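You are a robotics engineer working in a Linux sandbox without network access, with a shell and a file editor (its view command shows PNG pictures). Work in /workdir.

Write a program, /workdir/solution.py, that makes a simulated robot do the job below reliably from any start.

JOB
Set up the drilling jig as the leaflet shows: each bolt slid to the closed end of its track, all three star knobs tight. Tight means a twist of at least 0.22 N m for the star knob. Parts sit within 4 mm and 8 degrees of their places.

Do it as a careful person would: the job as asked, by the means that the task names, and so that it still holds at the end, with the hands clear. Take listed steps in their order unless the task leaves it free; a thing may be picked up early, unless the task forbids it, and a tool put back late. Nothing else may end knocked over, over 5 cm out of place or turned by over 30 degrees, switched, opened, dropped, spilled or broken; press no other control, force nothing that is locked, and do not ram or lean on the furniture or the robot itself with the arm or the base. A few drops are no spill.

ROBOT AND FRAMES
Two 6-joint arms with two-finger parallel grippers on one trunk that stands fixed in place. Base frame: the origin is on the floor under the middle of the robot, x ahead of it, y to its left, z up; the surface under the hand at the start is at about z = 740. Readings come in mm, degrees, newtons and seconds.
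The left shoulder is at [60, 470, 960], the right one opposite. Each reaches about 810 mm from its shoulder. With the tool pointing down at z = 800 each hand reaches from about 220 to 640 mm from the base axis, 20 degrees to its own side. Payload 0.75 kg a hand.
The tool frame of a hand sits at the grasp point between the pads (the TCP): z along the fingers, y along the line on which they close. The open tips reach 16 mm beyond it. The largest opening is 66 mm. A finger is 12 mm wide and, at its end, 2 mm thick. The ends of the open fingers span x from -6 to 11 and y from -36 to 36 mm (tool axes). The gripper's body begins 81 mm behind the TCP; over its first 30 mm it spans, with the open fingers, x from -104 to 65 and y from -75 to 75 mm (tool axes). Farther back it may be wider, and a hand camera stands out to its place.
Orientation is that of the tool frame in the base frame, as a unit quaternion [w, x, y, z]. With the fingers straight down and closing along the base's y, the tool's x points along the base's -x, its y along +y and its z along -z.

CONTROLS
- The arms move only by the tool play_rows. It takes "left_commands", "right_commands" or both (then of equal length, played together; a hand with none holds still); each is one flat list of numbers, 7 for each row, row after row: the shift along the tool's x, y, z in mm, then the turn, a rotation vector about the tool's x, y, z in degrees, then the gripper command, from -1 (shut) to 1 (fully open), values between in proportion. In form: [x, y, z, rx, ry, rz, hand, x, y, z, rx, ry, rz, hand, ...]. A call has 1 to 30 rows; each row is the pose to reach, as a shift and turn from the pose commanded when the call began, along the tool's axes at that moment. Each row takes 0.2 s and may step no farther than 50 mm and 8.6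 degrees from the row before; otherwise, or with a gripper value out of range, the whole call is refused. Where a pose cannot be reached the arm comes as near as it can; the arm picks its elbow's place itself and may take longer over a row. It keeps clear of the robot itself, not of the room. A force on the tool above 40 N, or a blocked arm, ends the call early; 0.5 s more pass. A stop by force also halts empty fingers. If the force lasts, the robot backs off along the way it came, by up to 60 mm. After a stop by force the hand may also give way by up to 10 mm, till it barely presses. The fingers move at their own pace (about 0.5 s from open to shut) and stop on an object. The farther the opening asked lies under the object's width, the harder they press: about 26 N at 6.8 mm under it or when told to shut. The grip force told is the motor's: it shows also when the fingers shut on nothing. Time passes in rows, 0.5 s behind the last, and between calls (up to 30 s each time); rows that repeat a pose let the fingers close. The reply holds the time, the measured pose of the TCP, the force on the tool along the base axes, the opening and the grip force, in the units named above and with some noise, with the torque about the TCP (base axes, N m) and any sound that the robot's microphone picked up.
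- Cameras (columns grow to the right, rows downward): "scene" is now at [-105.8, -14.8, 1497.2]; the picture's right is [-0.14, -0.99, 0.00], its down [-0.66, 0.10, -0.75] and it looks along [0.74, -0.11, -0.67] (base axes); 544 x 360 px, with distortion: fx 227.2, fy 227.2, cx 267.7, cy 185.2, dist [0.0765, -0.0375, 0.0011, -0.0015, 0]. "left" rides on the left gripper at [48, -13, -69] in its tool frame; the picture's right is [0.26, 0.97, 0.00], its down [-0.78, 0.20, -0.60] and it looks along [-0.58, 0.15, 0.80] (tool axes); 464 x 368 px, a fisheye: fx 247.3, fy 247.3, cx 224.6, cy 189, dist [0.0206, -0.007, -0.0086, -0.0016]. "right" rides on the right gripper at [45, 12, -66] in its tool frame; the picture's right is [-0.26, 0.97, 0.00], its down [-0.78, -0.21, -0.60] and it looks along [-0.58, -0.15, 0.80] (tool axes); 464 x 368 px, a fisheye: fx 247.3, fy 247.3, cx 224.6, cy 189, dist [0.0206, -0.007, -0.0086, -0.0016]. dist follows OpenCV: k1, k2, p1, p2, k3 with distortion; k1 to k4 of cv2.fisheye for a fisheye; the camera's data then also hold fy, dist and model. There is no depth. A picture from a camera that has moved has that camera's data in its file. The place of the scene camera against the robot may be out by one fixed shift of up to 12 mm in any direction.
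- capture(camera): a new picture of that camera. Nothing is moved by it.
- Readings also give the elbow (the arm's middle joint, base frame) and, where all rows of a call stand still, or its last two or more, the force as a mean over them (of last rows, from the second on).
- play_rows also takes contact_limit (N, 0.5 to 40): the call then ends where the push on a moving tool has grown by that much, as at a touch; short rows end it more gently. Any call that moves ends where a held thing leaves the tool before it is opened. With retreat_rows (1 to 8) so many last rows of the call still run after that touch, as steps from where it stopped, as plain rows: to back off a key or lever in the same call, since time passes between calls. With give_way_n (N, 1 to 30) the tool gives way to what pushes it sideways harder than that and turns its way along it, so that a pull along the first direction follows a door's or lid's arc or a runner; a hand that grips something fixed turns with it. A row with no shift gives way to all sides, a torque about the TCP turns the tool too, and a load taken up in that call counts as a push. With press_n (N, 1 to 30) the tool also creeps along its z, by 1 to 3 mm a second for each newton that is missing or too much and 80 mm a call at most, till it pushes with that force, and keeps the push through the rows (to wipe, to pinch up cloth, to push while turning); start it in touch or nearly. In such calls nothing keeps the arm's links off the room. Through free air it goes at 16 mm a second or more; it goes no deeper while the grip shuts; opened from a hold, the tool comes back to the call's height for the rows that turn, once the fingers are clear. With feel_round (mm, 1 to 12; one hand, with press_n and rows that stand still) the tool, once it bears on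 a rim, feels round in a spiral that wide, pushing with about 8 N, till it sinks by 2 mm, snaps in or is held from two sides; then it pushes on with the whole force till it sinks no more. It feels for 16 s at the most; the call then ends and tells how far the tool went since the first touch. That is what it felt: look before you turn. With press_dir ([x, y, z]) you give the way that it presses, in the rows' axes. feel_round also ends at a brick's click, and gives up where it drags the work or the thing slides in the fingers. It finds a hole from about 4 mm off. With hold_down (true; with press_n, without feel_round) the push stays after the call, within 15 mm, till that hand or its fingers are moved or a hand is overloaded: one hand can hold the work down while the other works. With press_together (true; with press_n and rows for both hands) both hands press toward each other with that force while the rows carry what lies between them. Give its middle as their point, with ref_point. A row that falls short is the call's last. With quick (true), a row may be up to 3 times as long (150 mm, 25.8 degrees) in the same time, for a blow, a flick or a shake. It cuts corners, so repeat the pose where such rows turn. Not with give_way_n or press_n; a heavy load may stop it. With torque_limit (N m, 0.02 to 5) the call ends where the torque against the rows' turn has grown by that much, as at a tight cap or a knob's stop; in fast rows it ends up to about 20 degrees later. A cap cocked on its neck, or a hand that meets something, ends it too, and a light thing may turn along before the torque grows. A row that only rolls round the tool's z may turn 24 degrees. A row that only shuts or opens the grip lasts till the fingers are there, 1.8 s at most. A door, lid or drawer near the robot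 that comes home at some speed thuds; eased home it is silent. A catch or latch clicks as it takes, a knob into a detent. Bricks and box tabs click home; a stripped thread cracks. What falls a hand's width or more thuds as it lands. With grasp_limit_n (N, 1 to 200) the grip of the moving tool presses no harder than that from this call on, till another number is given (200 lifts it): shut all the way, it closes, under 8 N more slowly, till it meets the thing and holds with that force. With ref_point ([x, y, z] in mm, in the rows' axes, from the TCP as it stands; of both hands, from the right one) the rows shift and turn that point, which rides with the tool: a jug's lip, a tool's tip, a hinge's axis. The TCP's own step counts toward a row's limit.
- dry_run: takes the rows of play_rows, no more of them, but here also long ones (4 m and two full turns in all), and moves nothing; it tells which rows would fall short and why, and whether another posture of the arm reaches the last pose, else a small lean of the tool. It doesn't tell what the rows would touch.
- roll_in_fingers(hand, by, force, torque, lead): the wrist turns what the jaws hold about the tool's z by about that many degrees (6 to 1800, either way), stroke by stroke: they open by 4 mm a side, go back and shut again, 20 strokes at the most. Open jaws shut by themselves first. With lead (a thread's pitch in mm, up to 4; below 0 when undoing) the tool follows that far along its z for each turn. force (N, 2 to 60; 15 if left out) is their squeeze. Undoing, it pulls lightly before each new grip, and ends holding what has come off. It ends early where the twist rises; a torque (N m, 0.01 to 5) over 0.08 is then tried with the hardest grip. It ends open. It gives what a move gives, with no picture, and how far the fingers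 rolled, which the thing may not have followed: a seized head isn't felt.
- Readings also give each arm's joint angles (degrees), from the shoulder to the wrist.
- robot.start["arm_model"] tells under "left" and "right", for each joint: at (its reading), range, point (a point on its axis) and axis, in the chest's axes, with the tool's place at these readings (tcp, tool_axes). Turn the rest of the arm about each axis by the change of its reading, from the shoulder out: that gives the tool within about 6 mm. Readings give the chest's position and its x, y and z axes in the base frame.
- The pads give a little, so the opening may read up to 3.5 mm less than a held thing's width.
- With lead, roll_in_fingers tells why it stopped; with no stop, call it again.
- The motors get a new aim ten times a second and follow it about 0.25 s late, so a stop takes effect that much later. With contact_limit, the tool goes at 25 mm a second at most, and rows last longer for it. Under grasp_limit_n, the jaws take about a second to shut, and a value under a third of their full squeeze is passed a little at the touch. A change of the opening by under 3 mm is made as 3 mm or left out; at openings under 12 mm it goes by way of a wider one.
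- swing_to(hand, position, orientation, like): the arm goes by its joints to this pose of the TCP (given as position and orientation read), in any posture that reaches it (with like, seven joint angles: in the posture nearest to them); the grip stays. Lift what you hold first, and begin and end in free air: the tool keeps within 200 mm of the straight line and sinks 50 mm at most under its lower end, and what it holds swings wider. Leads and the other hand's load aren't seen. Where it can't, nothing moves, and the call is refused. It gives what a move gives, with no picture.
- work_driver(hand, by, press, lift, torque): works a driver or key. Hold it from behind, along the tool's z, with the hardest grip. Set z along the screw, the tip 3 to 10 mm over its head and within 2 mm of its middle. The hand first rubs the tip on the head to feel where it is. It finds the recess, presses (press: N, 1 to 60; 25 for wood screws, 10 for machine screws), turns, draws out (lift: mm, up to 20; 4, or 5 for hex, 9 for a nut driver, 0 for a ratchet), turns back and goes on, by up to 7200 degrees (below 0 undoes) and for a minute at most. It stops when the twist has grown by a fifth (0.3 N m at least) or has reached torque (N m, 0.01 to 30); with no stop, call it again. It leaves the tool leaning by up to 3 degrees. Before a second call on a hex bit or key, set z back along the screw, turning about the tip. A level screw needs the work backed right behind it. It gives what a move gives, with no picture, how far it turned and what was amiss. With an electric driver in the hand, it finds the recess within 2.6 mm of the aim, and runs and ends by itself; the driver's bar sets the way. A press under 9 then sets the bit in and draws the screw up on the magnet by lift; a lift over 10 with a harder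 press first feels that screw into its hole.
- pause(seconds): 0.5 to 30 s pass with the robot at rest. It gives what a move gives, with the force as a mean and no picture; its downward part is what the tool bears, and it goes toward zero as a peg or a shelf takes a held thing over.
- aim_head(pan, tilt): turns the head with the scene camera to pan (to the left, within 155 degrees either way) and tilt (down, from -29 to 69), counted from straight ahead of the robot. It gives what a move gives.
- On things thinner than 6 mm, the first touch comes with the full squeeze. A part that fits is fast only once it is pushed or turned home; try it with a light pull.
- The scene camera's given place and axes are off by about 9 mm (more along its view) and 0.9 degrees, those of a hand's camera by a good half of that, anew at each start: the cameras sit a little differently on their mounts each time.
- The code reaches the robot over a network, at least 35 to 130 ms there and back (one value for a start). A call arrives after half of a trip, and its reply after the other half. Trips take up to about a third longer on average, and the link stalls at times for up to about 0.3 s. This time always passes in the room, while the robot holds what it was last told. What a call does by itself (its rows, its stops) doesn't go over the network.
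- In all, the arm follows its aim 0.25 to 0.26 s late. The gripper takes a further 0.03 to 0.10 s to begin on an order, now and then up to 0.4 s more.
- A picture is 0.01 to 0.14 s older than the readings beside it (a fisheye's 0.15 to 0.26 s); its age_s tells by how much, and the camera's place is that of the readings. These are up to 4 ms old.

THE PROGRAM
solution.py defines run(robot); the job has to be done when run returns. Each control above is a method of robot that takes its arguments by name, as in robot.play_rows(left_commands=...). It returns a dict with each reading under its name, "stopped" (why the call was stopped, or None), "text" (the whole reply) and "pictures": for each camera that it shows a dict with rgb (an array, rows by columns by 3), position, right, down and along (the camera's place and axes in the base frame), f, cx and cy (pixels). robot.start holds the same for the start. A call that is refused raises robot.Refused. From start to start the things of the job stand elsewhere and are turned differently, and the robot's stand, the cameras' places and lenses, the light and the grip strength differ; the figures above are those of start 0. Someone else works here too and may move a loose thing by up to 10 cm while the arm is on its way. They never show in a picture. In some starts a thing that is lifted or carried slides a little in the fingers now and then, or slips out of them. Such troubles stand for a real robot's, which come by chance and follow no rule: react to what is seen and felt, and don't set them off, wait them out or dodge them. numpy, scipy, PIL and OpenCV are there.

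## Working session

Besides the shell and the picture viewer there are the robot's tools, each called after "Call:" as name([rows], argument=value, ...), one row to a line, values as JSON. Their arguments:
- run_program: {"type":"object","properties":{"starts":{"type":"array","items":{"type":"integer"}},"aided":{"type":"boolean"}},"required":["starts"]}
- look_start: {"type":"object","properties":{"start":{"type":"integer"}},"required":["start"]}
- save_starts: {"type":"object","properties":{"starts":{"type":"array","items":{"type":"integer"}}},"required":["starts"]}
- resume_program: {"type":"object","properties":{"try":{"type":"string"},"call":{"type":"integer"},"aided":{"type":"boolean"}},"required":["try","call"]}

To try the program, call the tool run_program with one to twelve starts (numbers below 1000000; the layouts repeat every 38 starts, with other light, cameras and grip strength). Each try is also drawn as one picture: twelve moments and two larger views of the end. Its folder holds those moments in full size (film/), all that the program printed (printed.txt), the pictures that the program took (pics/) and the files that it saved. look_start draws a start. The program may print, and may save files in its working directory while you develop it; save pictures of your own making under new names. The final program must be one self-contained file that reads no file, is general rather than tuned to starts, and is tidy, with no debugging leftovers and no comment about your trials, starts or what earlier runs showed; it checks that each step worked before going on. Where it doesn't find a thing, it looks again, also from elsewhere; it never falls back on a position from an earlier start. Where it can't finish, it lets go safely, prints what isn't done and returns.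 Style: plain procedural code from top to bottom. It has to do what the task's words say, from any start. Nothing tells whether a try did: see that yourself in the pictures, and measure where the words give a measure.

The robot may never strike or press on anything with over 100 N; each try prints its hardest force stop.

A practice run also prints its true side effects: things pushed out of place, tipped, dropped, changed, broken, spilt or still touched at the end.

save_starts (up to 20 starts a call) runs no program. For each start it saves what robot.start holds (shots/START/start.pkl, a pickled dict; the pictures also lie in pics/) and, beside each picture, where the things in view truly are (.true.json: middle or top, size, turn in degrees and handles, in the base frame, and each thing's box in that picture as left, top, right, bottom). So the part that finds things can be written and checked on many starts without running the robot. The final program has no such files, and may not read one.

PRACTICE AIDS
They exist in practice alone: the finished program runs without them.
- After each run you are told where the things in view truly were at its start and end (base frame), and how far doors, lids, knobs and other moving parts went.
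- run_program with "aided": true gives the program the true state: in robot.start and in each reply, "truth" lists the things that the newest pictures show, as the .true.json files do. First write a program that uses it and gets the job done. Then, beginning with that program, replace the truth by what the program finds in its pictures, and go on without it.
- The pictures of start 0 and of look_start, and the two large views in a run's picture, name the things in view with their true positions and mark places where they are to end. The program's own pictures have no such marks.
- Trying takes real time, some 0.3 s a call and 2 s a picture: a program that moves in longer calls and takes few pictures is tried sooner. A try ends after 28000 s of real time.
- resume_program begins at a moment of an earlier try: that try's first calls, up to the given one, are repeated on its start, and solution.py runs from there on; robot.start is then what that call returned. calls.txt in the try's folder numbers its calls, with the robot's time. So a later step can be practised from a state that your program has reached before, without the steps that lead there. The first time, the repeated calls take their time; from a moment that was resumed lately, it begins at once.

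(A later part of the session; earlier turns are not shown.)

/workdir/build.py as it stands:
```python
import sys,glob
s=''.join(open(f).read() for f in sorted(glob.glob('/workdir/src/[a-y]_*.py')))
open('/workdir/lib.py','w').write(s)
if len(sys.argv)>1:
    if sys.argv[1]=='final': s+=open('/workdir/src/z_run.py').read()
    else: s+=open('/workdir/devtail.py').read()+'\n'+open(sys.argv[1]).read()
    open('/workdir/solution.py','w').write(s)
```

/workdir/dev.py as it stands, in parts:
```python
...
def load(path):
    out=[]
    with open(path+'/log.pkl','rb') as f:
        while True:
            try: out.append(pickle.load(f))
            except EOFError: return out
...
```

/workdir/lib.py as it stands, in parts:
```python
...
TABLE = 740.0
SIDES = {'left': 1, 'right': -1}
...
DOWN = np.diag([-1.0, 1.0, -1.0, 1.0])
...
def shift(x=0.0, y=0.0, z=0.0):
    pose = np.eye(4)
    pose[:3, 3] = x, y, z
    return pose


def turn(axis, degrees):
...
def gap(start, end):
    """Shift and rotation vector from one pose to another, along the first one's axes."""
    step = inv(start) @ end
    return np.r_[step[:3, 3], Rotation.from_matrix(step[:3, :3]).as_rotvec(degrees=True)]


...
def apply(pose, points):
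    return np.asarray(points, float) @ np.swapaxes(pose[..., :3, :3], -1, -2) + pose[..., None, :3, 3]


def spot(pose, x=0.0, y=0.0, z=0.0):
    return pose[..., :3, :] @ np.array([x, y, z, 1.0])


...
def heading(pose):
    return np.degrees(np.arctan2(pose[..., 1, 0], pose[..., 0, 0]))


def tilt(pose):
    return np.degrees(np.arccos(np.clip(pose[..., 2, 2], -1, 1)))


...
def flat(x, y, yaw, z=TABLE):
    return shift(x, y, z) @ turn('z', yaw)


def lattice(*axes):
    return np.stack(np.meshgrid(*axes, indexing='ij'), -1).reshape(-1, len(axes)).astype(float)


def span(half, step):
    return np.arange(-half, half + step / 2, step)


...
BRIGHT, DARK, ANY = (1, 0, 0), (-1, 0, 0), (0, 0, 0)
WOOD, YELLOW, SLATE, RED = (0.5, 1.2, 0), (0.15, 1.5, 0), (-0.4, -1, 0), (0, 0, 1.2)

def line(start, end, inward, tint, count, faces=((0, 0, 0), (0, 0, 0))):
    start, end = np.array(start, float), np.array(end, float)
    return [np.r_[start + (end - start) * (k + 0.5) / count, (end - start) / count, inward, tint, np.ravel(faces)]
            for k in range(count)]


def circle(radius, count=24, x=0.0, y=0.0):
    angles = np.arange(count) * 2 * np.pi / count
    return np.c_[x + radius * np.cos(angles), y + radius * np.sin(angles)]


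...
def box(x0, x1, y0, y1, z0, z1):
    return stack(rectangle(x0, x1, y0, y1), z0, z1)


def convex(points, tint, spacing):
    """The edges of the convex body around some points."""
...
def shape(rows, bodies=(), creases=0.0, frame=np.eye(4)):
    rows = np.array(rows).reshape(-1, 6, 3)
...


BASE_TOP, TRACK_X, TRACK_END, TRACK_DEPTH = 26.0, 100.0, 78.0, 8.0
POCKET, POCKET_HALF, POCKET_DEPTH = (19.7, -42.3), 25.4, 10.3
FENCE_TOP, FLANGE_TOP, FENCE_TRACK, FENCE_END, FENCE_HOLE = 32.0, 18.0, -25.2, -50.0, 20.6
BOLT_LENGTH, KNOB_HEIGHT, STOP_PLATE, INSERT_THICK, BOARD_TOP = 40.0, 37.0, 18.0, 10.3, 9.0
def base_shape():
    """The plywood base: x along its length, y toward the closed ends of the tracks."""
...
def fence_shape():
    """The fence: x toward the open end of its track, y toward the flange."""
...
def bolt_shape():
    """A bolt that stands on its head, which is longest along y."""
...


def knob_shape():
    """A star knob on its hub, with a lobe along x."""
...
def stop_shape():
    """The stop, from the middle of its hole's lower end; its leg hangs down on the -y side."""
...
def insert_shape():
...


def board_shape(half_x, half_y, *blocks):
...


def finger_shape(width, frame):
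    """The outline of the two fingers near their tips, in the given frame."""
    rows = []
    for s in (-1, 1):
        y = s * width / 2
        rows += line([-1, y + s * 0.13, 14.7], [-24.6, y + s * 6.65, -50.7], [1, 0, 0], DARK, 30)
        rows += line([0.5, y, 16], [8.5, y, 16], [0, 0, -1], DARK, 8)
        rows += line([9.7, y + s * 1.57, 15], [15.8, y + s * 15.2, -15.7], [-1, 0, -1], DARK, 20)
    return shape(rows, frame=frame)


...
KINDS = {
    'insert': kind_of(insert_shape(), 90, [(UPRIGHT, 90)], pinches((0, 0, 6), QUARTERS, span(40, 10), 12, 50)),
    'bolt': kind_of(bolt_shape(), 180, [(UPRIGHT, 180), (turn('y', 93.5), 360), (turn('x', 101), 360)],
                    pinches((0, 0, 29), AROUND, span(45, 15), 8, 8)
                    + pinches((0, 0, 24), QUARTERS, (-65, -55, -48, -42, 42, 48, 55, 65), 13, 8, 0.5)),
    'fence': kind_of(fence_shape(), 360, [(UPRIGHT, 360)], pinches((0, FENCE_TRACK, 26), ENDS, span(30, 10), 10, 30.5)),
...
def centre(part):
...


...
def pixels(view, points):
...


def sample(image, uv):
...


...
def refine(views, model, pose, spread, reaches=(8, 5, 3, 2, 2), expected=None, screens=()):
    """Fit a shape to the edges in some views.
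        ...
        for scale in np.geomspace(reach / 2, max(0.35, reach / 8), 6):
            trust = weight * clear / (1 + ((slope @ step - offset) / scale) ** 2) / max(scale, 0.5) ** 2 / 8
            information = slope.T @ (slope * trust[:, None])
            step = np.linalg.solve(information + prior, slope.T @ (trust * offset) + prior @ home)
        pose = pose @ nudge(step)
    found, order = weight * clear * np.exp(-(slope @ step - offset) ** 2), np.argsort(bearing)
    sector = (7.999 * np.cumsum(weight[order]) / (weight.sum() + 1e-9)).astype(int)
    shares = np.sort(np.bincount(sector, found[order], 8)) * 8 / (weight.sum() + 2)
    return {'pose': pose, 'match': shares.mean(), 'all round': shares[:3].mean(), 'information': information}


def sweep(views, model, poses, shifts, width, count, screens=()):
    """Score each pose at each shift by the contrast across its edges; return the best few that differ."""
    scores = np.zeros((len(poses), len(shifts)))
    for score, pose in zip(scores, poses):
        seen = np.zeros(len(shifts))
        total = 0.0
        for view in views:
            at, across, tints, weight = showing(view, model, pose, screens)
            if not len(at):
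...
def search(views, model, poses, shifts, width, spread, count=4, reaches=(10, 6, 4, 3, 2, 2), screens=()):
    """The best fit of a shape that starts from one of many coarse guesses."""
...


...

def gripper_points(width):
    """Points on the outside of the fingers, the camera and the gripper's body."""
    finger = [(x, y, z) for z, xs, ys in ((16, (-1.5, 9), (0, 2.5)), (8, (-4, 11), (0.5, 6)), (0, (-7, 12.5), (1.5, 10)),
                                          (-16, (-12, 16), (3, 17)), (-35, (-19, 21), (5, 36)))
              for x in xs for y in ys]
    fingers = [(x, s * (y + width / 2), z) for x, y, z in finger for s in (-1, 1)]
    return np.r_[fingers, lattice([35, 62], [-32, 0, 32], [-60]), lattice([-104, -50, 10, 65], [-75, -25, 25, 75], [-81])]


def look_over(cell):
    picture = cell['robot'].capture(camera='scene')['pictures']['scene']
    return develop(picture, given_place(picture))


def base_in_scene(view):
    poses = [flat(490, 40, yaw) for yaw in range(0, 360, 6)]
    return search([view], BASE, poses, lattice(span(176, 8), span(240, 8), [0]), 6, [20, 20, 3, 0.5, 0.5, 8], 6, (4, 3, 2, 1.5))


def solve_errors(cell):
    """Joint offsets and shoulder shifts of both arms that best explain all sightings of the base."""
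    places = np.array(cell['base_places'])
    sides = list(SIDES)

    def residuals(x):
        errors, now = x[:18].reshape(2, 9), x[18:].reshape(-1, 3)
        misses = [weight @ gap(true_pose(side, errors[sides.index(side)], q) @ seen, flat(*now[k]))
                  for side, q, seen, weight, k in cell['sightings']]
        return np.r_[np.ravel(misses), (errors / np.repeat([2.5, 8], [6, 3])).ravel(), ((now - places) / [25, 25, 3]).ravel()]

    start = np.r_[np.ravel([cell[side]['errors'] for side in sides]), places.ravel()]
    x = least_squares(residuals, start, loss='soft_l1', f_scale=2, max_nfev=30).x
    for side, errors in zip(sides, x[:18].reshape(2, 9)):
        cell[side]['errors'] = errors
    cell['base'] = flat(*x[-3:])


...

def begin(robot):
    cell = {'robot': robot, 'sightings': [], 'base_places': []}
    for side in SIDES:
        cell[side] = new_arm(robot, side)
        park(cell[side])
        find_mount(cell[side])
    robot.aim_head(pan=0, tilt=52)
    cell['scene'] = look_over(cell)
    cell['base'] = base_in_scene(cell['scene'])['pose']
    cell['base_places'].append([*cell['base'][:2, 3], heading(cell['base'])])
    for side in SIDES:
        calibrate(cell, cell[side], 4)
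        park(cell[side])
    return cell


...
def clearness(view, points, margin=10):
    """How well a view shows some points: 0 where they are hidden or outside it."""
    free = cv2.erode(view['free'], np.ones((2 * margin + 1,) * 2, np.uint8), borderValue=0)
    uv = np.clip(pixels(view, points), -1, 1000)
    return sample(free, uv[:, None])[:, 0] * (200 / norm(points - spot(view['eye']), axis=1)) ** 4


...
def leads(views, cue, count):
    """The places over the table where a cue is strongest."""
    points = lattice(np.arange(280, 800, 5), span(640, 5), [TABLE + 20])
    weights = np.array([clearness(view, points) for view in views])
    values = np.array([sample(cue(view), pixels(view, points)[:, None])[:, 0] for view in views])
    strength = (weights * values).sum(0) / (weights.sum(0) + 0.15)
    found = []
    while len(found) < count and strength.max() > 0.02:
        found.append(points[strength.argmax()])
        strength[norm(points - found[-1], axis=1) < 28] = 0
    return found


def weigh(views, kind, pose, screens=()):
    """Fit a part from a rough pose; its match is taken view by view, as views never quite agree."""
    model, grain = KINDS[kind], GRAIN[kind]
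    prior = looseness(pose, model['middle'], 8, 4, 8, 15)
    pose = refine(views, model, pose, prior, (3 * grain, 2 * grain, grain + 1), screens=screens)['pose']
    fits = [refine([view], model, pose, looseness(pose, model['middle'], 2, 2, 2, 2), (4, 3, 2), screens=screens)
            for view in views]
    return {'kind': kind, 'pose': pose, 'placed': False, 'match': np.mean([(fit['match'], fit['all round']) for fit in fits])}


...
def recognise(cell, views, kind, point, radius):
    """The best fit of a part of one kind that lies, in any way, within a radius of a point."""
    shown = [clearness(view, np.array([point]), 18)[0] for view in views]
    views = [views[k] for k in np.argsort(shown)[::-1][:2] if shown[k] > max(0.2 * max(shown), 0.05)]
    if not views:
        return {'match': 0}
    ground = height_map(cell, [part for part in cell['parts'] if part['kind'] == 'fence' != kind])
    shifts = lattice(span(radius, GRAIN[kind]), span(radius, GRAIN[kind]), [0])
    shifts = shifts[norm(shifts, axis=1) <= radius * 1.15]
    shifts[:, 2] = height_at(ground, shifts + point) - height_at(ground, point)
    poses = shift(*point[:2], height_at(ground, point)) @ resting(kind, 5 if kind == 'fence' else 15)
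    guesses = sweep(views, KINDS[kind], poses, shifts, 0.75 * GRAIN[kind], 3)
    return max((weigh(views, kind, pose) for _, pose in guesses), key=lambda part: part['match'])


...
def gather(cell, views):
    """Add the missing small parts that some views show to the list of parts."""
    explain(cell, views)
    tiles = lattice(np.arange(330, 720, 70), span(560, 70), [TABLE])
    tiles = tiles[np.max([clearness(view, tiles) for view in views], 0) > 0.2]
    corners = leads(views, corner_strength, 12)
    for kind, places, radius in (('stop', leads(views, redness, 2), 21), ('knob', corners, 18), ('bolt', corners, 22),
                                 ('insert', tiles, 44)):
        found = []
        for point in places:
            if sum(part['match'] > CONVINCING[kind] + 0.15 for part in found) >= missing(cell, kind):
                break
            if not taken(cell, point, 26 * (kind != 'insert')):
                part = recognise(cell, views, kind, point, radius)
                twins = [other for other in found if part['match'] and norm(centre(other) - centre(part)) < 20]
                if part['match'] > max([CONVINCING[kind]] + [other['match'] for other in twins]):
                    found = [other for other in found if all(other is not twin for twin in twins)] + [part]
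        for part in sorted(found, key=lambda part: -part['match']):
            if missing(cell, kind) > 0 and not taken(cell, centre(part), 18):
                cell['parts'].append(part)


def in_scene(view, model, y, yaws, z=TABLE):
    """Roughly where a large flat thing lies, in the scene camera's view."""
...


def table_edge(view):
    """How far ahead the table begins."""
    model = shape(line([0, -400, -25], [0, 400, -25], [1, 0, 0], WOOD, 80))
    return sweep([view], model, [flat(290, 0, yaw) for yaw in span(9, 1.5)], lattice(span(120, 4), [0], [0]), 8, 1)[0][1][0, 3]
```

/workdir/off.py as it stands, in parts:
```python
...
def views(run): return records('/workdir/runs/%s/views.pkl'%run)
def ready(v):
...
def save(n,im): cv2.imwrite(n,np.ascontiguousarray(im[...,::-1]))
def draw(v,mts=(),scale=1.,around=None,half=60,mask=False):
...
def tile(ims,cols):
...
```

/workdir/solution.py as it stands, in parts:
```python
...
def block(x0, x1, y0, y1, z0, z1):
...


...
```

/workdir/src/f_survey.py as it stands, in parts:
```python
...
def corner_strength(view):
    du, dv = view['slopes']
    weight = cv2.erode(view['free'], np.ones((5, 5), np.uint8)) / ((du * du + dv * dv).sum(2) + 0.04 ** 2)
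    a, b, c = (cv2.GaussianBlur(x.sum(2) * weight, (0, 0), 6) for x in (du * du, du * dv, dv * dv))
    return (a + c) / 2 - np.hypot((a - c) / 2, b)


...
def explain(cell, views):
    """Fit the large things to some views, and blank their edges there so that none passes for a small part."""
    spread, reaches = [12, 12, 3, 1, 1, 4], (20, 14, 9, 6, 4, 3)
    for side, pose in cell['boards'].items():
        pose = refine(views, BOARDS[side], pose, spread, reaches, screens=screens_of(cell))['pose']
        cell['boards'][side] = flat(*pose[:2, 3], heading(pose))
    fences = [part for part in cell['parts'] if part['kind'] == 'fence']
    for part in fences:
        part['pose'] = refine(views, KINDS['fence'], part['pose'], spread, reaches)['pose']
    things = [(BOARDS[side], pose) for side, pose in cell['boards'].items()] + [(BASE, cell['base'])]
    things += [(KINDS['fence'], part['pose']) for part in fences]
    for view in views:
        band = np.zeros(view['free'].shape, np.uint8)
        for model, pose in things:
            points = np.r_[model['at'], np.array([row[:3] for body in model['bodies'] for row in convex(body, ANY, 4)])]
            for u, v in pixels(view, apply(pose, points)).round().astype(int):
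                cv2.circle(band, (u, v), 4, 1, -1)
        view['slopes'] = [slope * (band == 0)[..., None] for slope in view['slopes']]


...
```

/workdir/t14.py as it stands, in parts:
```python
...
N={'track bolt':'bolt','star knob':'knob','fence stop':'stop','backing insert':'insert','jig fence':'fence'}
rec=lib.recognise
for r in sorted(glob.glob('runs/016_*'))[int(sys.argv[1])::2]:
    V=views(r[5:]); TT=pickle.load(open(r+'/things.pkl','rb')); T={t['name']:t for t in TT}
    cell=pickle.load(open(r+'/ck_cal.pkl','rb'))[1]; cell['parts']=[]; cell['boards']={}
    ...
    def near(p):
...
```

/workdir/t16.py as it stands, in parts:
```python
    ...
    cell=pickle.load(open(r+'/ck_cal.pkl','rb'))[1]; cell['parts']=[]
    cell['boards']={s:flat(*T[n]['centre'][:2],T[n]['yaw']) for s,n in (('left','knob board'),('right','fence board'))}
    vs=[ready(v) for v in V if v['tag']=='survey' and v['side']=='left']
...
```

```bash
cd /workdir && python - <<'E'
s=open('src/f_survey.py').read()
s=s.replace("and blank their edges there so that none passes for a small part.","and mark their edges there so that none passes for a small part.")
s=s.replace("        view['slopes'] = [slope * (band == 0)[..., None] for slope in view['slopes']]\n","        view['known'] = band\n")
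s=s.replace("weight = cv2.erode(view['free'], np.ones((5, 5), np.uint8)) / (","weight = cv2.erode(view['free'], np.ones((5, 5), np.uint8)) * (view['known'] == 0)\n    weight /= (")
s=s.replace("((du * du + dv * dv).sum(2) + 0.04 ** 2)\n","(du * du + dv * dv).sum(2) + 0.04 ** 2\n")
open('src/f_survey.py','w').write(s)
s=open('t14.py').read()
s=s.replace("rec=lib.recognise\n","""rec=lib.recognise; ims=[]
w0=lib.weigh
def spy0(vs,k,pose,screens=()):
    p=w0(vs,k,pose,screens); p['vs']=vs; return p
lib.weigh=spy0
""")
s+='''    for x in L:
        if x['kind']=='bolt' and near(x)[0]>25 and x['match']>.24:
            im=draw(x['vs'][0],[(KINDS['bolt'],x['pose'])],2,centre(x),50); cv2.putText(im,'%s %.2f %d'%(r[-2:],x['match'],len(x['vs'])),(40,12),0,.45,(0,255,255)); ims.append(im)
save('tmp/f%s.png'%sys.argv[1],tile(ims[:16],8))
'''
open('t14.py','w').write(s)
E
python build.py; export OMP_NUM_THREADS=1 OPENBLAS_NUM_THREADS=1; python t14.py 0 > tmp/o1 2>&1 & python t14.py 1 > tmp/o2 2>&1; wait; cat tmp/o1 tmp/o2 | cut -c1-190; python -c "
import cv2,numpy as np; cv2.imwrite('tmp/a.png',np.vstack([cv2.imread('tmp/f%d.png'%i) for i in (0,1)]))"
```

```text
38 fe 0.53 d6 t1; kn 0.72 d6 t1; kn 0.63 d6 t0; kn 0.48 d4 t-0; bo 0.61 d5 t2; bo 0.52 d5 t2; bo 0.31 d6 t1; st 0.67 d5 t0; in 0.77 d6 t2; 9 7.0s
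    false: {'bolt': 0.27, 'knob': 0.07, 'stop': 0.0, 'insert': 0.29}
50 fe 0.65 d5 t1; kn 0.67 d2 t0; kn 0.55 d3 t-2; kn 0.45 d2 t1; bo 0.37 d2 t1; bo 0.33 d1 t3; bo 0.32 d121 t7; st 0.57 d5 t-2; in 0.76 d6 t0; 9 8.1s
    false: {'bolt': 0.32, 'knob': 0.07, 'stop': 0.0, 'insert': 0.44}
58 fe 0.62 d10 t0; kn 0.59 d10 t1; kn 0.54 d10 t-2; kn 0.49 d11 t-2; bo 0.51 d10 t1; bo 0.47 d11 t1; bo 0.43 d8 t1; st 0.76 d9 t-0; in 0.48 d308 t4; 9 9.3s
    false: {'bolt': 0.0, 'knob': 0.12, 'stop': 0.0, 'insert': 0.48}
61 fe 0.61 d8 t0; kn 0.83 d4 t0; kn 0.71 d6 t0; kn 0.66 d5 t0; bo 0.56 d6 t1; bo 0.42 d6 t0; bo 0.33 d6 t1; st 0.77 d9 t-0; in 0.69 d9 t2; 9 7.4s
    false: {'bolt': 0.28, 'knob': 0.06, 'stop': 0.0, 'insert': 0.39}
64 fe 0.67 d5 t0; kn 0.72 d6 t-1; kn 0.63 d6 t1; kn 0.62 d5 t1; bo 0.58 d5 t1; bo 0.56 d5 t1; bo 0.41 d8 t2; in 0.52 d598 t5; st 0.70 d5 t-1; 9 6.0s
    false: {'bolt': 0.0, 'knob': 0.09, 'stop': 0.0, 'insert': 0.52}
70 fe 0.59 d5 t0; kn 0.74 d9 t1; kn 0.70 d8 t2; kn 0.63 d10 t2; bo 0.49 d8 t1; bo 0.46 d8 t1; bo 0.42 d7 t1; st 0.74 d9 t-0; in 0.75 d4 t1; 9 7.0s
    false: {'bolt': 0.0, 'knob': 0.11, 'stop': 0.0, 'insert': 0.31}
41 fe 0.67 d2 t1; kn 0.68 d5 t1; kn 0.52 d4 t1; kn 0.51 d5 t2; bo 0.51 d3 t1; bo 0.44 d4 t0; bo 0.38 d4 t-4; in 0.49 d431 t3; st 0.67 d3 t0; 9 7.1s
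    false: {'bolt': 0.24, 'knob': 0.13, 'stop': 0.0, 'insert': 0.49}
52 fe 0.62 d4 t0; kn 0.83 d6 t0; kn 0.78 d5 t0; kn 0.77 d7 t0; bo 0.63 d5 t1; bo 0.59 d5 t1; bo 0.40 d6 t-2; st 0.64 d3 t-0; in 0.54 d6 t2; 9 7.7s
    false: {'bolt': 0.0, 'knob': 0.11, 'stop': 0.0, 'insert': 0.35}
60 fe 0.67 d6 t1; kn 0.83 d4 t-0; kn 0.73 d5 t1; kn 0.68 d4 t2; bo 0.50 d4 t0; bo 0.47 d3 t1; bo 0.47 d4 t1; st 0.61 d6 t-0; in 0.70 d5 t2; 9 7.5s
    false: {'bolt': 0.0, 'knob': 0.26, 'stop': 0.0, 'insert': 0.34}
62 fe 0.76 d3 t0; kn 0.73 d5 t1; kn 0.66 d5 t1; kn 0.66 d6 t-2; bo 0.57 d4 t1; bo 0.35 d309 t102; bo 0.34 d5 t2; st 0.75 d2 t-1; in 0.56 d3 t1; 9 7.9s
    false: {'bolt': 0.35, 'knob': 0.14, 'stop': 0.0, 'insert': 0.35}
69 fe 0.58 d6 t1; kn 0.78 d5 t-0; kn 0.72 d4 t0; kn 0.70 d5 t1; bo 0.59 d4 t0; bo 0.54 d5 t1; bo 0.35 d5 t0; in 0.55 d424 t2; st 0.66 d8 t-0; 9 4.6s
    false: {'bolt': 0.3, 'knob': 0.15, 'stop': 0.0, 'insert': 0.55}
73 fe 0.64 d4 t0; kn 0.82 d4 t-0; kn 0.66 d3 t-1; kn 0.51 d3 t1; bo 0.61 d3 t1; bo 0.49 d3 t1; bo 0.34 d180 t92; st 0.77 d4 t0; in 0.76 d3 t1; 9 7.9s
    false: {'bolt': 0.34, 'knob': 0.06, 'stop': 0.0, 'insert': 0.37}
```

View /workdir/tmp/a.png

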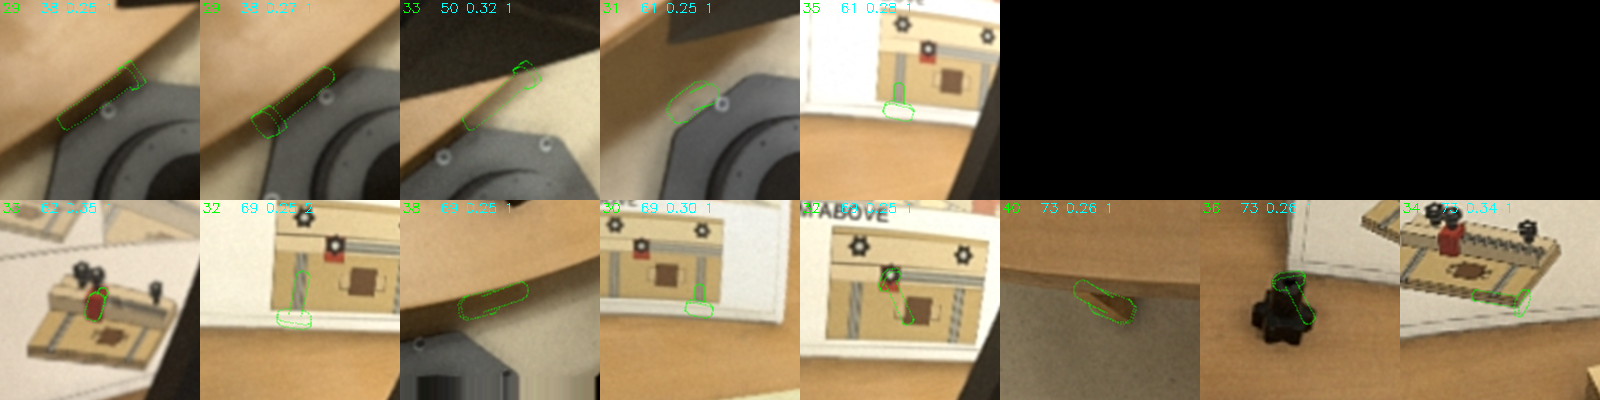

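```bash
cd /workdir && cat > t17.py <<'E'
from off import *
def leaf(P):
    f,b,h,z=P
    c=np.array([[-210,f,z],[210,f,z],[210,b,h],[-210,b,h]],float); m=c.mean(0)
    return shape([r for a,e in zip(c,np.roll(c,-1,0)) for r in line(a,e,m-(a+e)/2,(.5,-1,0),60)])
D=[]
for r in sorted(glob.glob('runs/016_*')):
    V=views(r[5:]); t=[t for t in pickle.load(open(r+'/things.pkl','rb')) if t['name']=='leaflet']
    if t: D.append((ready([v for v in V if v['side']=='scene'][-1]),flat(*t[0]['centre'][:2],t[0]['yaw']),t[0]))
print([(d[2]['centre'],d[2]['yaw']) for d in D])
ims=[]
for v,T,t in D[:6]:
    M=leaf((-96,38,265,2)); f=search([v],M,[flat(800,0,y) for y in range(-130,-49,5)],lattice(span(120,8),span(280,8),[0]),8,[20,20,3,.5,.5,8],3,(4,3,2))
    print(gap(T,f['pose']),f['match'])
    ims.append(draw(v,[(M,f['pose'])],2,spot(T,z=100),110))
save('tmp/a.png',tile(ims,3))
E
python t17.py
```

```text
[([800.0, -150.0, 873.0], -96.0), ([786.0, 169.0, 873.0], -76.0), ([837.0, 13.0, 873.0], -72.0), ([836.0, 55.0, 873.0], -82.0), ([823.0, 118.0, 873.0], -96.0), ([783.0, 97.0, 873.0], -93.0), ([872.0, 109.0, 873.0], -106.0), ([785.0, -16.0, 873.0], -86.0), ([841.0, -73.0, 873.0], -88.0), ([827.0, 163.0, 873.0], -105.0), ([821.0, 145.0, 873.0], -93.0), ([869.0, 128.0, 873.0], -97.0)]
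[-5.7 39.6 -0.5 -0.  -0.  -0.1] 0.48323628959863124
[-30.2   6.7   0.7  -0.1   0.    2.2] 0.6295934719772569
[ -9.2 -17.2   0.4  -0.1   0.1  -0. ] 0.6161156202533542
[26.7 20.8  1.5 -0.  -0.1  0.8] 0.5537836782092674
[18.6 10.8 -0.2 -0.   0.1  2. ] 0.6130430707571357
[10.  -0.5  1.4 -0.   0.1  0.1] 0.5464080417210634
```

View /workdir/tmp/a.png

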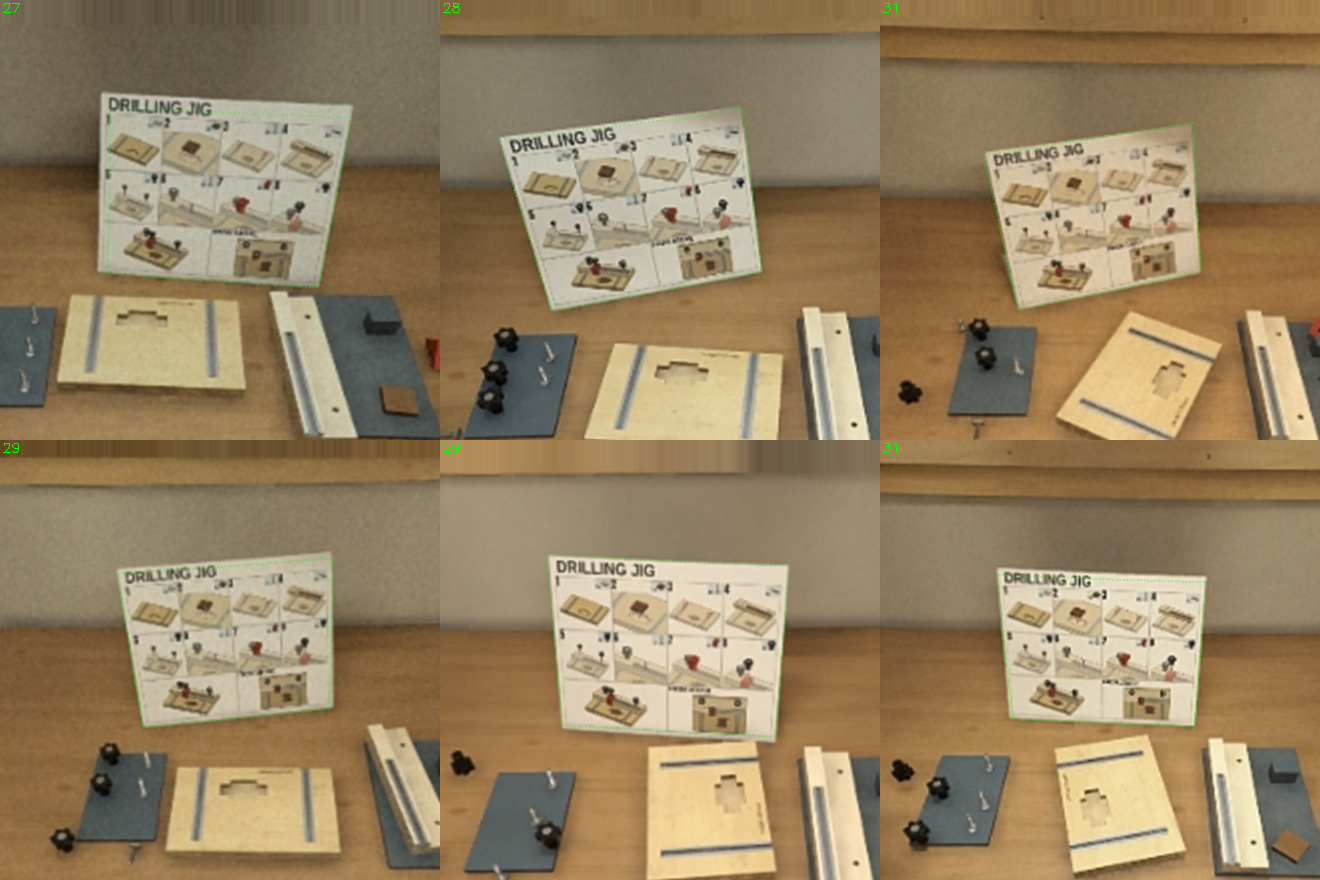

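```bash
cd /workdir && python - <<'E'
s=open('src/b_models.py').read()
s=s.replace("WOOD, YELLOW, SLATE, RED = (0.5, 1.2, 0), (0.15, 1.5, 0), (-0.4, -1, 0), (0, 0, 1.2)","WOOD, YELLOW, SLATE, PAPER, RED = (0.5, 1.2, 0), (0.15, 1.5, 0), (-0.4, -1, 0), (0.5, -1, 0), (0, 0, 1.2)")
s=s.replace('''def finger_shape(''','''def leaflet_shape():
    sheet = np.array([[-210, -96, 2], [210, -96, 2], [210, 38, 265], [-210, 38, 265]])
    rows = [row for a, b in zip(sheet, np.roll(sheet, -1, 0)) for row in line(a, b, sheet.mean(0) - (a + b) / 2, PAPER, 60)]
    return shape(rows, [box(-220, 220, z / 2 - 125, 100, 0, z) for z in range(30, 300, 40)])


def finger_shape(''')
open('src/b_models.py','w').write(s)

s=open('src/c_vision.py').read()
s=s.replace('''def sweep(''','''def belief(pose, point, spread, frame=np.eye(4)):
    """How firmly a pose is believed, from the spread of one of its points and of its attitude along a frame's axes."""
    axes, lever = frame[:3, :3].T @ pose[:3, :3], np.radians(np.cross(np.eye(3), point)).T
    rates = np.block([[axes, axes @ lever], [np.zeros((3, 3)), axes]]) / np.array(spread, float)[:, None]
    return rates.T @ rates


def sweep(''')
open('src/c_vision.py','w').write(s)

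s=open('src/e_calibration.py').read()
a=s.index('def gripper_points'); b=s.index('def look_over')
s=s[:a]+s[b:]
a=s.index('def base_in_scene'); b=s.index('def solve_errors')
s=s[:a]+'''def in_scene(view, model, middle, yaws):
    """Roughly where a large thing lies, in the scene camera's view."""
    poses = [flat(*middle[:2], yaw, middle[2]) for yaw in yaws]
    return search([view], model, poses, lattice(span(176, 8), span(256, 8), [0]), 6, [20, 20, 3, 0.5, 0.5, 8], 6,
                  (4, 3, 2, 1.5))


'''+s[b:]
s=s[:s.index('def begin')]
open('src/e_calibration.py','w').write(s)
E
cat > src/b_parts.py <<'E'
# ---------------------------------------------------------------- the gripper and the parts

FULL_WIDTH, PAD_X = 66.0, 3.5
BASE = base_shape()
FIXTURES = {'knob board': board_shape(70, 110), 'fence board': board_shape(100, 155, box(26, 78, 52, 86, 0, 43)),
            'leaflet': leaflet_shape()}


def gripper_outline():
    """Points on the outside of the shut gripper: x, y, z, the way it opens, and how coarse the points are there."""
    sections = ((16, -1.5, 9, 2.5), (11, -3, 10, 4.5), (6, -5, 11, 7), (0, -7, 12.5, 10), (-8, -9, 14, 13),
                (-18, -12, 16, 18), (-30, -17, 20, 30), (-42, -22, 24, 40))
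    fingers = [(x, s * y, z, s, z < 0) for z, back, front, thick in sections for x in (back, (back + front) / 2, front)
               for y in (0, thick) for s in (-1, 1) if y or x != (back + front) / 2]
    body = np.r_[lattice([35, 58], [-28, 0, 28], [-56]), lattice([-100, -60, -20, 20, 60], span(70, 35), [-76])]
    return np.r_[np.array(fingers, float), np.c_[body, np.zeros(len(body)), np.full(len(body), 2)]]


GRIPPER = gripper_outline()


def gripper_points(width):
    return GRIPPER[:, :3] + np.multiply.outer(width, np.outer(GRIPPER[:, 3], [0, 0.5, 0]))


def pinches(point, azimuths, pitches, depth, width, cost=0.0):
    """Grips on a point of a part, which lies between the fingers at that depth along the tool's z.

    A grip with a cost serves only to move or turn the part, not to fit it.
    """
    return [(shift(*point) @ turn('z', azimuth) @ turn('y', pitch) @ DOWN @ shift(-PAD_X, 0, -depth), width, cost)
            for azimuth in azimuths for pitch in pitches]


def kind_of(model, symmetry, rests, grips):
    """All about one kind of part.

    A rest is a way to lie, the turn after which that looks the same again, and the cost of laying the part so.
    """
    corners = np.concatenate(model['bodies'])
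    middle = (corners.min(0) + corners.max(0)) / 2
    rests = [(shift(*-spot(way, *middle)[:2], -apply(way, corners)[:, 2].min()) @ way, period, cost)
             for way, period, cost in rests]
    poses, widths, costs = map(np.array, zip(*grips))
    return dict(model, corners=corners, middle=middle, rests=rests, grips=poses, widths=widths, costs=costs,
                twins=np.array([turn('z', angle) for angle in range(0, 360, symmetry)]))


def both_ways(*angles):
    return [sign * angle for angle in angles for sign in (-1, 1)]


UPRIGHT = np.eye(4)
KINDS = {
    'insert': kind_of(insert_shape(), 90, [(UPRIGHT, 90, 0)],
                      pinches((0, 0, 7), [0], span(30, 10), 12, 50)
                      + pinches((0, 0, 7), [0], both_ways(38, 46), 13, 50, 0.3)),
    'bolt': kind_of(bolt_shape(), 180, [(UPRIGHT, 180, 0), (turn('y', 93.5), 360, 1), (turn('x', 101), 360, 3)],
                    pinches((0, 0, 28), range(0, 180, 15), span(36, 12), 7, 8)
                    + pinches((0, 0, 24), (0, 90), both_ways(42, 48, 55, 62, 75, 90, 110, 128), 13, 8, 0.3)),
    'fence': kind_of(fence_shape(), 360, [(UPRIGHT, 360, 0)],
                     pinches((0, FENCE_TRACK, 27), (0, 180), span(30, 10), 9, 30.5)),
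    'knob': kind_of(knob_shape(), 60, [(UPRIGHT, 60, 0), (turn('x', 180), 60, 0.5), (turn('x', 90), 360, 0.5),
                                       (turn('x', 70), 360, 1), (turn('y', 68), 360, 9)],
                    [(shift(z=35) @ DOWN, 33, 0)]
                    + pinches((0, 0, 29), [0], both_ways(15, 25, 35, 42, 49, 70, 90), 9, 33, 0.2)
                    + pinches((0, 0, 29), [30], both_ways(25, 35, 45), 9, 39.7, 1)
                    + pinches((0, 0, 11), (0, 30), both_ways(90, 115, 125, 133, 140, 160, 180), 10, 19.6, 0.3)),
    'stop': kind_of(stop_shape(), 360, [(turn('x', -44), 360, 0), (turn('x', 90), 360, 0.5), (turn('y', 90), 360, 0.5),
                                        (turn('y', -90), 360, 0.5), (turn('x', 180), 360, 1)],
                    pinches((0, -17, 9), (90, 270), range(-180, 180, 9), 9, 36)
                    + pinches((0, -6.6, 9), (0, 180), range(-180, 180, 10), 10, 45.3))}


def centre(part):
    return spot(part['pose'], *KINDS[part['kind']]['middle'])


def resting(kind, step):
    """Every way in which a part can lie at the origin, turned in steps, and the cost of each."""
    ways = [(turn('z', yaw) @ way, cost) for way, period, cost in KINDS[kind]['rests'] for yaw in range(0, period, step)]
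    return tuple(map(np.array, zip(*ways)))


E
cat > src/f_survey.py <<'E'
# ---------------------------------------------------------------- what lies where

CELL, MAP_ORIGIN, MAP_SIZE = 2.0, np.array([100.0, -760.0]), (420, 760)
COUNTS = {'insert': 1, 'bolt': 3, 'fence': 1, 'knob': 3, 'stop': 1}
GRAIN = {'insert': 4.0, 'bolt': 2.0, 'fence': 4.0, 'knob': 3.0, 'stop': 3.5}
CONVINCING = {'insert': 0.36, 'bolt': 0.2, 'fence': 0.36, 'knob': 0.32, 'stop': 0.4}


def cells(points):
    return np.clip(np.round((points[..., :2] - MAP_ORIGIN) / CELL), 0, np.subtract(MAP_SIZE, 1)).astype(np.int32)


def height_at(heights, points):
    index = cells(np.asarray(points))
    return heights[index[..., 0], index[..., 1]]


def footprint(points):
    layer = np.zeros(MAP_SIZE, np.uint8)
    return cv2.fillConvexPoly(layer, cv2.convexHull(np.ascontiguousarray(cells(points)[:, ::-1])), 1) > 0


def widen(heights, radius):
    return cv2.dilate(heights, cv2.getStructuringElement(cv2.MORPH_ELLIPSE, (2 * int(radius / CELL) + 1,) * 2))


def height_map(cell, parts, with_base=True):
    """The height of the table, the fixtures, the base and some parts, seen from above."""
    heights = np.full(MAP_SIZE, TABLE, np.float32)
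    if with_base:
        sunk = [(box(x - 6, x + 6, -100, TRACK_END, 0, 0), 0.5) for x in (-TRACK_X, TRACK_X)]
        sunk += [(box(-x, x, -y, y, 0, 0) + [*POCKET, 0], POCKET_DEPTH) for x, y in ((48, 19), (27, 27))]
        for outline, depth in [(BASE['bodies'][0], 0)] + sunk:
            heights[footprint(apply(cell['base'], outline))] = TABLE + BASE_TOP - depth
    things = [(FIXTURES[name], pose) for name, pose in cell['fixtures'].items()]
    for model, pose in things + [(KINDS[part['kind']], part['pose']) for part in parts]:
        for body in model['bodies']:
            points = apply(pose, body)
            heights = np.maximum(heights, footprint(points) * np.float32(points[:, 2].max()))
    return heights


def others(cell, part=None):
    """The parts that lie about or are fitted, except one."""
    return [other for other in cell['parts'] if other is not part and other['state'] != 'held']


def screens_of(cell, but=None):
    """The solids of all parts but one, in the room's frame."""
    return [planes @ inv(part['pose']) for part in cell['parts'] if part is not but
            for planes in KINDS[part['kind']]['solids']]


def clearness(view, points, margin=10):
    """How well a view shows some points: 0 where they are hidden or outside it."""
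    free = cv2.erode(view['free'], np.ones((2 * margin + 1,) * 2, np.uint8), borderValue=0)
    uv = np.clip(pixels(view, points), -1, 1000)
    return sample(free, uv[:, None])[:, 0] * (200 / norm(points - spot(view['eye']), axis=1)) ** 4


def corner_strength(view):
    du, dv = view['slopes']
    weight = cv2.erode(view['free'], np.ones((5, 5), np.uint8)) / ((du * du + dv * dv).sum(2) + 0.04 ** 2)
    a, b, c = (cv2.GaussianBlur(x.sum(2) * weight, (0, 0), 6) for x in (du * du, du * dv, dv * dv))
    return (a + c) / 2 - np.hypot((a - c) / 2, b)


def redness(view):
    return cv2.GaussianBlur(np.maximum(view['tone'][..., 2] - 0.55, 0) * view['free'], (0, 0), 10)


def leads(cell, views, cue, count):
    """The places over the table where a cue is strongest."""
    points = lattice(np.arange(cell['edge'] + 25, 800, 5), span(580, 5), [TABLE + 20])
    points = points[height_at(height_map(cell, []), points) < TABLE + 60]
    weights = np.array([clearness(view, points) for view in views])
    values = np.array([sample(cue(view), pixels(view, points)[:, None])[:, 0] for view in views])
    strength = (weights * values).sum(0) / (weights.sum(0) + 0.15)
    found = []
    while len(found) < count and strength.max() > 0.02:
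        found.append(points[strength.argmax()])
        strength[norm(points - found[-1], axis=1) < 28] = 0
    return found


def weigh(views, kind, pose, screens=()):
    """Fit a part from a rough pose; its match is taken view by view, as views never quite agree."""
    model, grain = KINDS[kind], GRAIN[kind] * (1.6 if len(views) == 1 else 1)
    prior = belief(pose, model['middle'], [8, 8, 3, 8, 8, 15])
    pose = refine(views, model, pose, prior, (3 * grain, 2 * grain, grain + 1, 3), screens=screens)['pose']
    prior = belief(pose, model['middle'], [2] * 6)
    fits = [refine([view], model, pose, prior, (4, 3, 2), screens=screens) for view in views]
    return {'kind': kind, 'pose': pose, 'state': 'loose', 'match': np.mean([(fit['match'], fit['all round']) for fit in fits])}


def recognise(cell, views, kind, point, radius, but=None):
    """The best fit of a part of one kind that lies, in any way, within a radius of a point."""
    shown = [clearness(view, np.array([point]), 12)[0] + 1e-9 for view in views]
    views = [views[k] for k in np.argsort(shown)[::-1][:2] if shown[k] > 0.2 * max(shown)]
    ground = height_map(cell, [part for part in others(cell, but) if part['kind'] in ('fence', 'insert')])
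    shifts = lattice(span(radius, GRAIN[kind]), span(radius, GRAIN[kind]), [0])
    shifts = shifts[norm(shifts, axis=1) <= radius * 1.15]
    shifts[:, 2] = height_at(ground, shifts + point) - height_at(ground, point)
    poses = shift(*point[:2], height_at(ground, point)) @ resting(kind, 5 if kind == 'fence' else 15)[0]
    guesses = sweep(views, KINDS[kind], poses, shifts, 0.75 * GRAIN[kind], 4)
    return max((weigh(views, kind, pose) for _, pose in guesses), key=lambda part: part['match'])


def missing(cell, kind):
    return COUNTS[kind] - sum(part['kind'] == kind for part in cell['parts'])


def taken(cell, point, margin):
    """Whether a point lies at a small part that is known already, or where a closer look showed nothing."""
    places = [centre(part) for part in others(cell) if part['kind'] != 'fence'] + cell['false leads']
    return any(norm((place - point)[:2]) < margin for place in places)


def explain(cell, views):
    """Fit the large things to some views; return copies of the views without those things' edges."""
    spread, reaches = [12, 12, 3, 1, 1, 4], (20, 14, 9, 6, 4, 3)
    for name, pose in cell['fixtures'].items():
        fit = refine(views, FIXTURES[name], pose, spread, reaches, screens=screens_of(cell))
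        if fit['all round'] > 0.1:
            cell['fixtures'][name] = flat(*fit['pose'][:2, 3], heading(fit['pose']))
    things = [(FIXTURES[name], pose) for name, pose in cell['fixtures'].items()] + [(BASE, cell['base'])]
    for part in others(cell):
        if part['kind'] == 'fence':
            if part['state'] == 'loose':
                part['pose'] = refine(views, KINDS['fence'], part['pose'], spread, reaches)['pose']
            things.append((KINDS['fence'], part['pose']))
    edges = [apply(pose, np.r_[model['at'], np.array(convex(model['bodies'][0], ANY, 4))[:, :3]]) for model, pose in things]
    sheet = apply(cell['fixtures']['leaflet'], FIXTURES['leaflet']['at'])
    plain = []
    for view in views:
        unknown = np.ones(view['free'].shape, np.uint8)
        for u, v in pixels(view, np.concatenate(edges)).round().astype(int):
            cv2.circle(unknown, (u, v), 4, 0, -1)
        cv2.fillPoly(unknown, [pixels(view, sheet).round().astype(np.int32)], 0)
        plain.append(dict(view, slopes=[slope * unknown[..., None] for slope in view['slopes']]))
    return plain


def gather(cell, views):
    """Add the missing small parts that some views show to the list of parts."""
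    plain = explain(cell, views)
    tiles = lattice(np.arange(cell['edge'] + 60, 720, 70), span(560, 70), [TABLE])
    shown = np.max([clearness(view, tiles) for view in views], 0)
    tiles = [tiles[k] for k in np.argsort(tiles[:, 1]) if shown[k] > 0.2]
    corners = leads(cell, plain, corner_strength, 12)
    for kind, places, radius in (('stop', leads(cell, views, redness, 2), 21), ('knob', corners, 18),
                                 ('bolt', corners, 22), ('insert', tiles, 44)):
        found = []
        for point in places:
            if sum(part['match'] > CONVINCING[kind] + 0.15 for part in found) >= missing(cell, kind):
                break
            if kind == 'insert' or not taken(cell, point, 26):
                part = recognise(cell, plain if kind == 'insert' else views, kind, point, radius)
                rivals = [other['match'] for other in found if norm(centre(other) - centre(part)) < 20]
                if part['match'] > max(rivals + [CONVINCING[kind]]) and not taken(cell, centre(part), 18):
                    found = [other for other in found if norm(centre(other) - centre(part)) >= 20] + [part]
        cell['parts'] += sorted(found, key=lambda part: -part['match'])[:missing(cell, kind)]


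def table_edge(view):
    """How far ahead the table begins."""
    model = shape(line([0, -400, -25], [0, 400, -25], [1, 0, 0], WOOD, 80))
    poses = [flat(280, 0, yaw) for yaw in span(9, 1.5)]
    return sweep([view], model, poses, lattice(span(120, 4), [0], [0]), 8, 1)[0][1][0, 3]


def find_large_things(cell, view):
    """Find the boards, the leaflet, the fence and the table's edge; the base shows how far off the camera is."""
    base = in_scene(view, BASE, spot(cell['base']), heading(cell['base']) + span(6, 3))['pose']
    view = dict(view, eye=shift(*spot(cell['base']) - spot(base)) @ view['eye'])
    for name, middle in (('knob board', (500, 300)), ('fence board', (500, -300)), ('leaflet', (820, 0))):
        cell['fixtures'][name] = in_scene(view, FIXTURES[name], (*middle, TABLE), range(-130, -49, 5))['pose']
    cell['edge'] = table_edge(view)
    fit = in_scene(view, KINDS['fence'], (490, -250, TABLE + BOARD_TOP), range(0, 360, 6))
    if missing(cell, 'fence') and fit['match'] > CONVINCING['fence']:
        cell['parts'].append({'kind': 'fence', 'pose': fit['pose'], 'state': 'loose', 'match': fit['match']})


E
python build.py; cat > t14.py <<'E'
from off import *
import lib
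N={'track bolt':'bolt','star knob':'knob','fence stop':'stop','backing insert':'insert','jig fence':'fence'}
rec=lib.recognise
for r in sorted(glob.glob('runs/016_*'))[int(sys.argv[1])::2]:
    V=views(r[5:]); TT=pickle.load(open(r+'/things.pkl','rb')); T={t['name']:t for t in TT}
    cell=pickle.load(open(r+'/ck_cal.pkl','rb'))[1]; cell.update({'parts':[],'fixtures':{},'false leads':[]}); t0=time.time()
    find_large_things(cell,ready([v for v in V if v['side']=='scene'][-1]))
    L=[]
    def spy(*a):
        x=rec(*a); L.append(x); return x
    lib.recognise=spy
    for side in SIDES: gather(cell,[ready(v) for v in V if v['tag']=='survey' and v['side']==side])
    def near(p):
        c=[t for t in TT if N.get(t['name'])==p['kind']]; t=min(c,key=lambda t:norm(centre(p)-t['centre'])); return norm(centre(p)-t['centre']),t
    print(r[-2:],' '.join('%s %.2f%s;'%(p['kind'][:2],p['match'],' BAD' if near(p)[0]>13 or abs(tilt(p['pose'])-near(p)[1]['tilt'])>5 else '') for p in cell['parts']),len(cell['parts']),'%.1fs'%(time.time()-t0),
       {k:round(float(max([x['match'] for x in L if x['kind']==k and near(x)[0]>25]+[0])),2) for k in ('bolt','knob','insert')},[round(norm(spot(cell['fixtures'][n])[:2]-T[n]['centre'][:2])) for n in FIXTURES if n in T],flush=True)
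    pickle.dump(cell,open('tmp/cell%s.pkl'%r[-2:],'wb'))
E
export OMP_NUM_THREADS=1 OPENBLAS_NUM_THREADS=1; python t14.py 0 > tmp/o1 2>&1 & python t14.py 1 > tmp/o2 2>&1; wait; cat tmp/o1 tmp/o2
```

```text
38 fe 0.52; kn 0.63; kn 0.62; kn 0.48; bo 0.61; bo 0.52; bo 0.49; st 0.64; in 0.59; 9 9.2s {'bolt': 0.0, 'knob': 0.07, 'insert': 0.17} [22, 7, 189]
50 fe 0.65; kn 0.68; kn 0.55; kn 0.45; bo 0.41; bo 0.35; bo 0.34 BAD; in 0.49 BAD; 8 15.2s {'bolt': 0.34, 'knob': 0.12, 'insert': 0.49} [2, 6, 331]
58 fe 0.62; kn 0.59; kn 0.55; kn 0.49; bo 0.51; bo 0.47; bo 0.42; in 0.45 BAD; 8 12.0s {'bolt': 0.0, 'knob': 0.12, 'insert': 0.45} [10, 8, 415]
61 fe 0.60; kn 0.72; kn 0.67; kn 0.63; bo 0.60; bo 0.55; bo 0.38 BAD; in 0.38 BAD; st 0.76; 9 9.2s {'bolt': 0.38, 'knob': 0.07, 'insert': 0.38} [7, 8, 430]
64 fe 0.67; kn 0.77; kn 0.64; kn 0.63; bo 0.59; bo 0.56; bo 0.41; st 0.70; 8 12.1s {'bolt': 0.0, 'knob': 0.09, 'insert': 0.34} [9, 5, 269]
70 fe 0.58; kn 0.74; kn 0.70; kn 0.63; bo 0.49; bo 0.47; bo 0.42; in 0.66; 8 9.2s {'bolt': 0.0, 'knob': 0.1, 'insert': 0.24} [12, 7, 438]
41 fe 0.67; kn 0.69; kn 0.52; kn 0.51; bo 0.47; bo 0.39; bo 0.37; st 0.64; 8 12.7s {'bolt': 0.25, 'knob': 0.13, 'insert': 0.24} [4, 3, 448]
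52 fe 0.62; kn 0.78; kn 0.77; kn 0.72; bo 0.63; bo 0.59; bo 0.40; in 0.53; 8 9.3s {'bolt': 0.0, 'knob': 0.14, 'insert': 0.29} [6, 2, 365]
60 fe 0.66; kn 0.84; kn 0.72; kn 0.69; bo 0.50; bo 0.46; bo 0.46; st 0.61; in 0.70; 9 11.4s {'bolt': 0.0, 'knob': 0.16, 'insert': 0.19} [3, 4, 379]
62 fe 0.76; kn 0.73; kn 0.66; kn 0.64; bo 0.57; bo 0.55; bo 0.52 BAD; in 0.53; 8 10.1s {'bolt': 0.52, 'knob': 0.14, 'insert': 0.38} [1, 2, 278]
69 fe 0.57; kn 0.79; kn 0.71; kn 0.70; bo 0.59; bo 0.40; bo 0.35; in 0.77; 8 11.5s {'bolt': 0.28, 'knob': 0.16, 'insert': 0.12} [5, 6, 457]
73 fe 0.64; kn 0.74; kn 0.64; kn 0.54; bo 0.62; bo 0.37; bo 0.36; in 0.41; 8 11.4s {'bolt': 0.26, 'knob': 0.09, 'insert': 0.25} [3, 4, 445]
```

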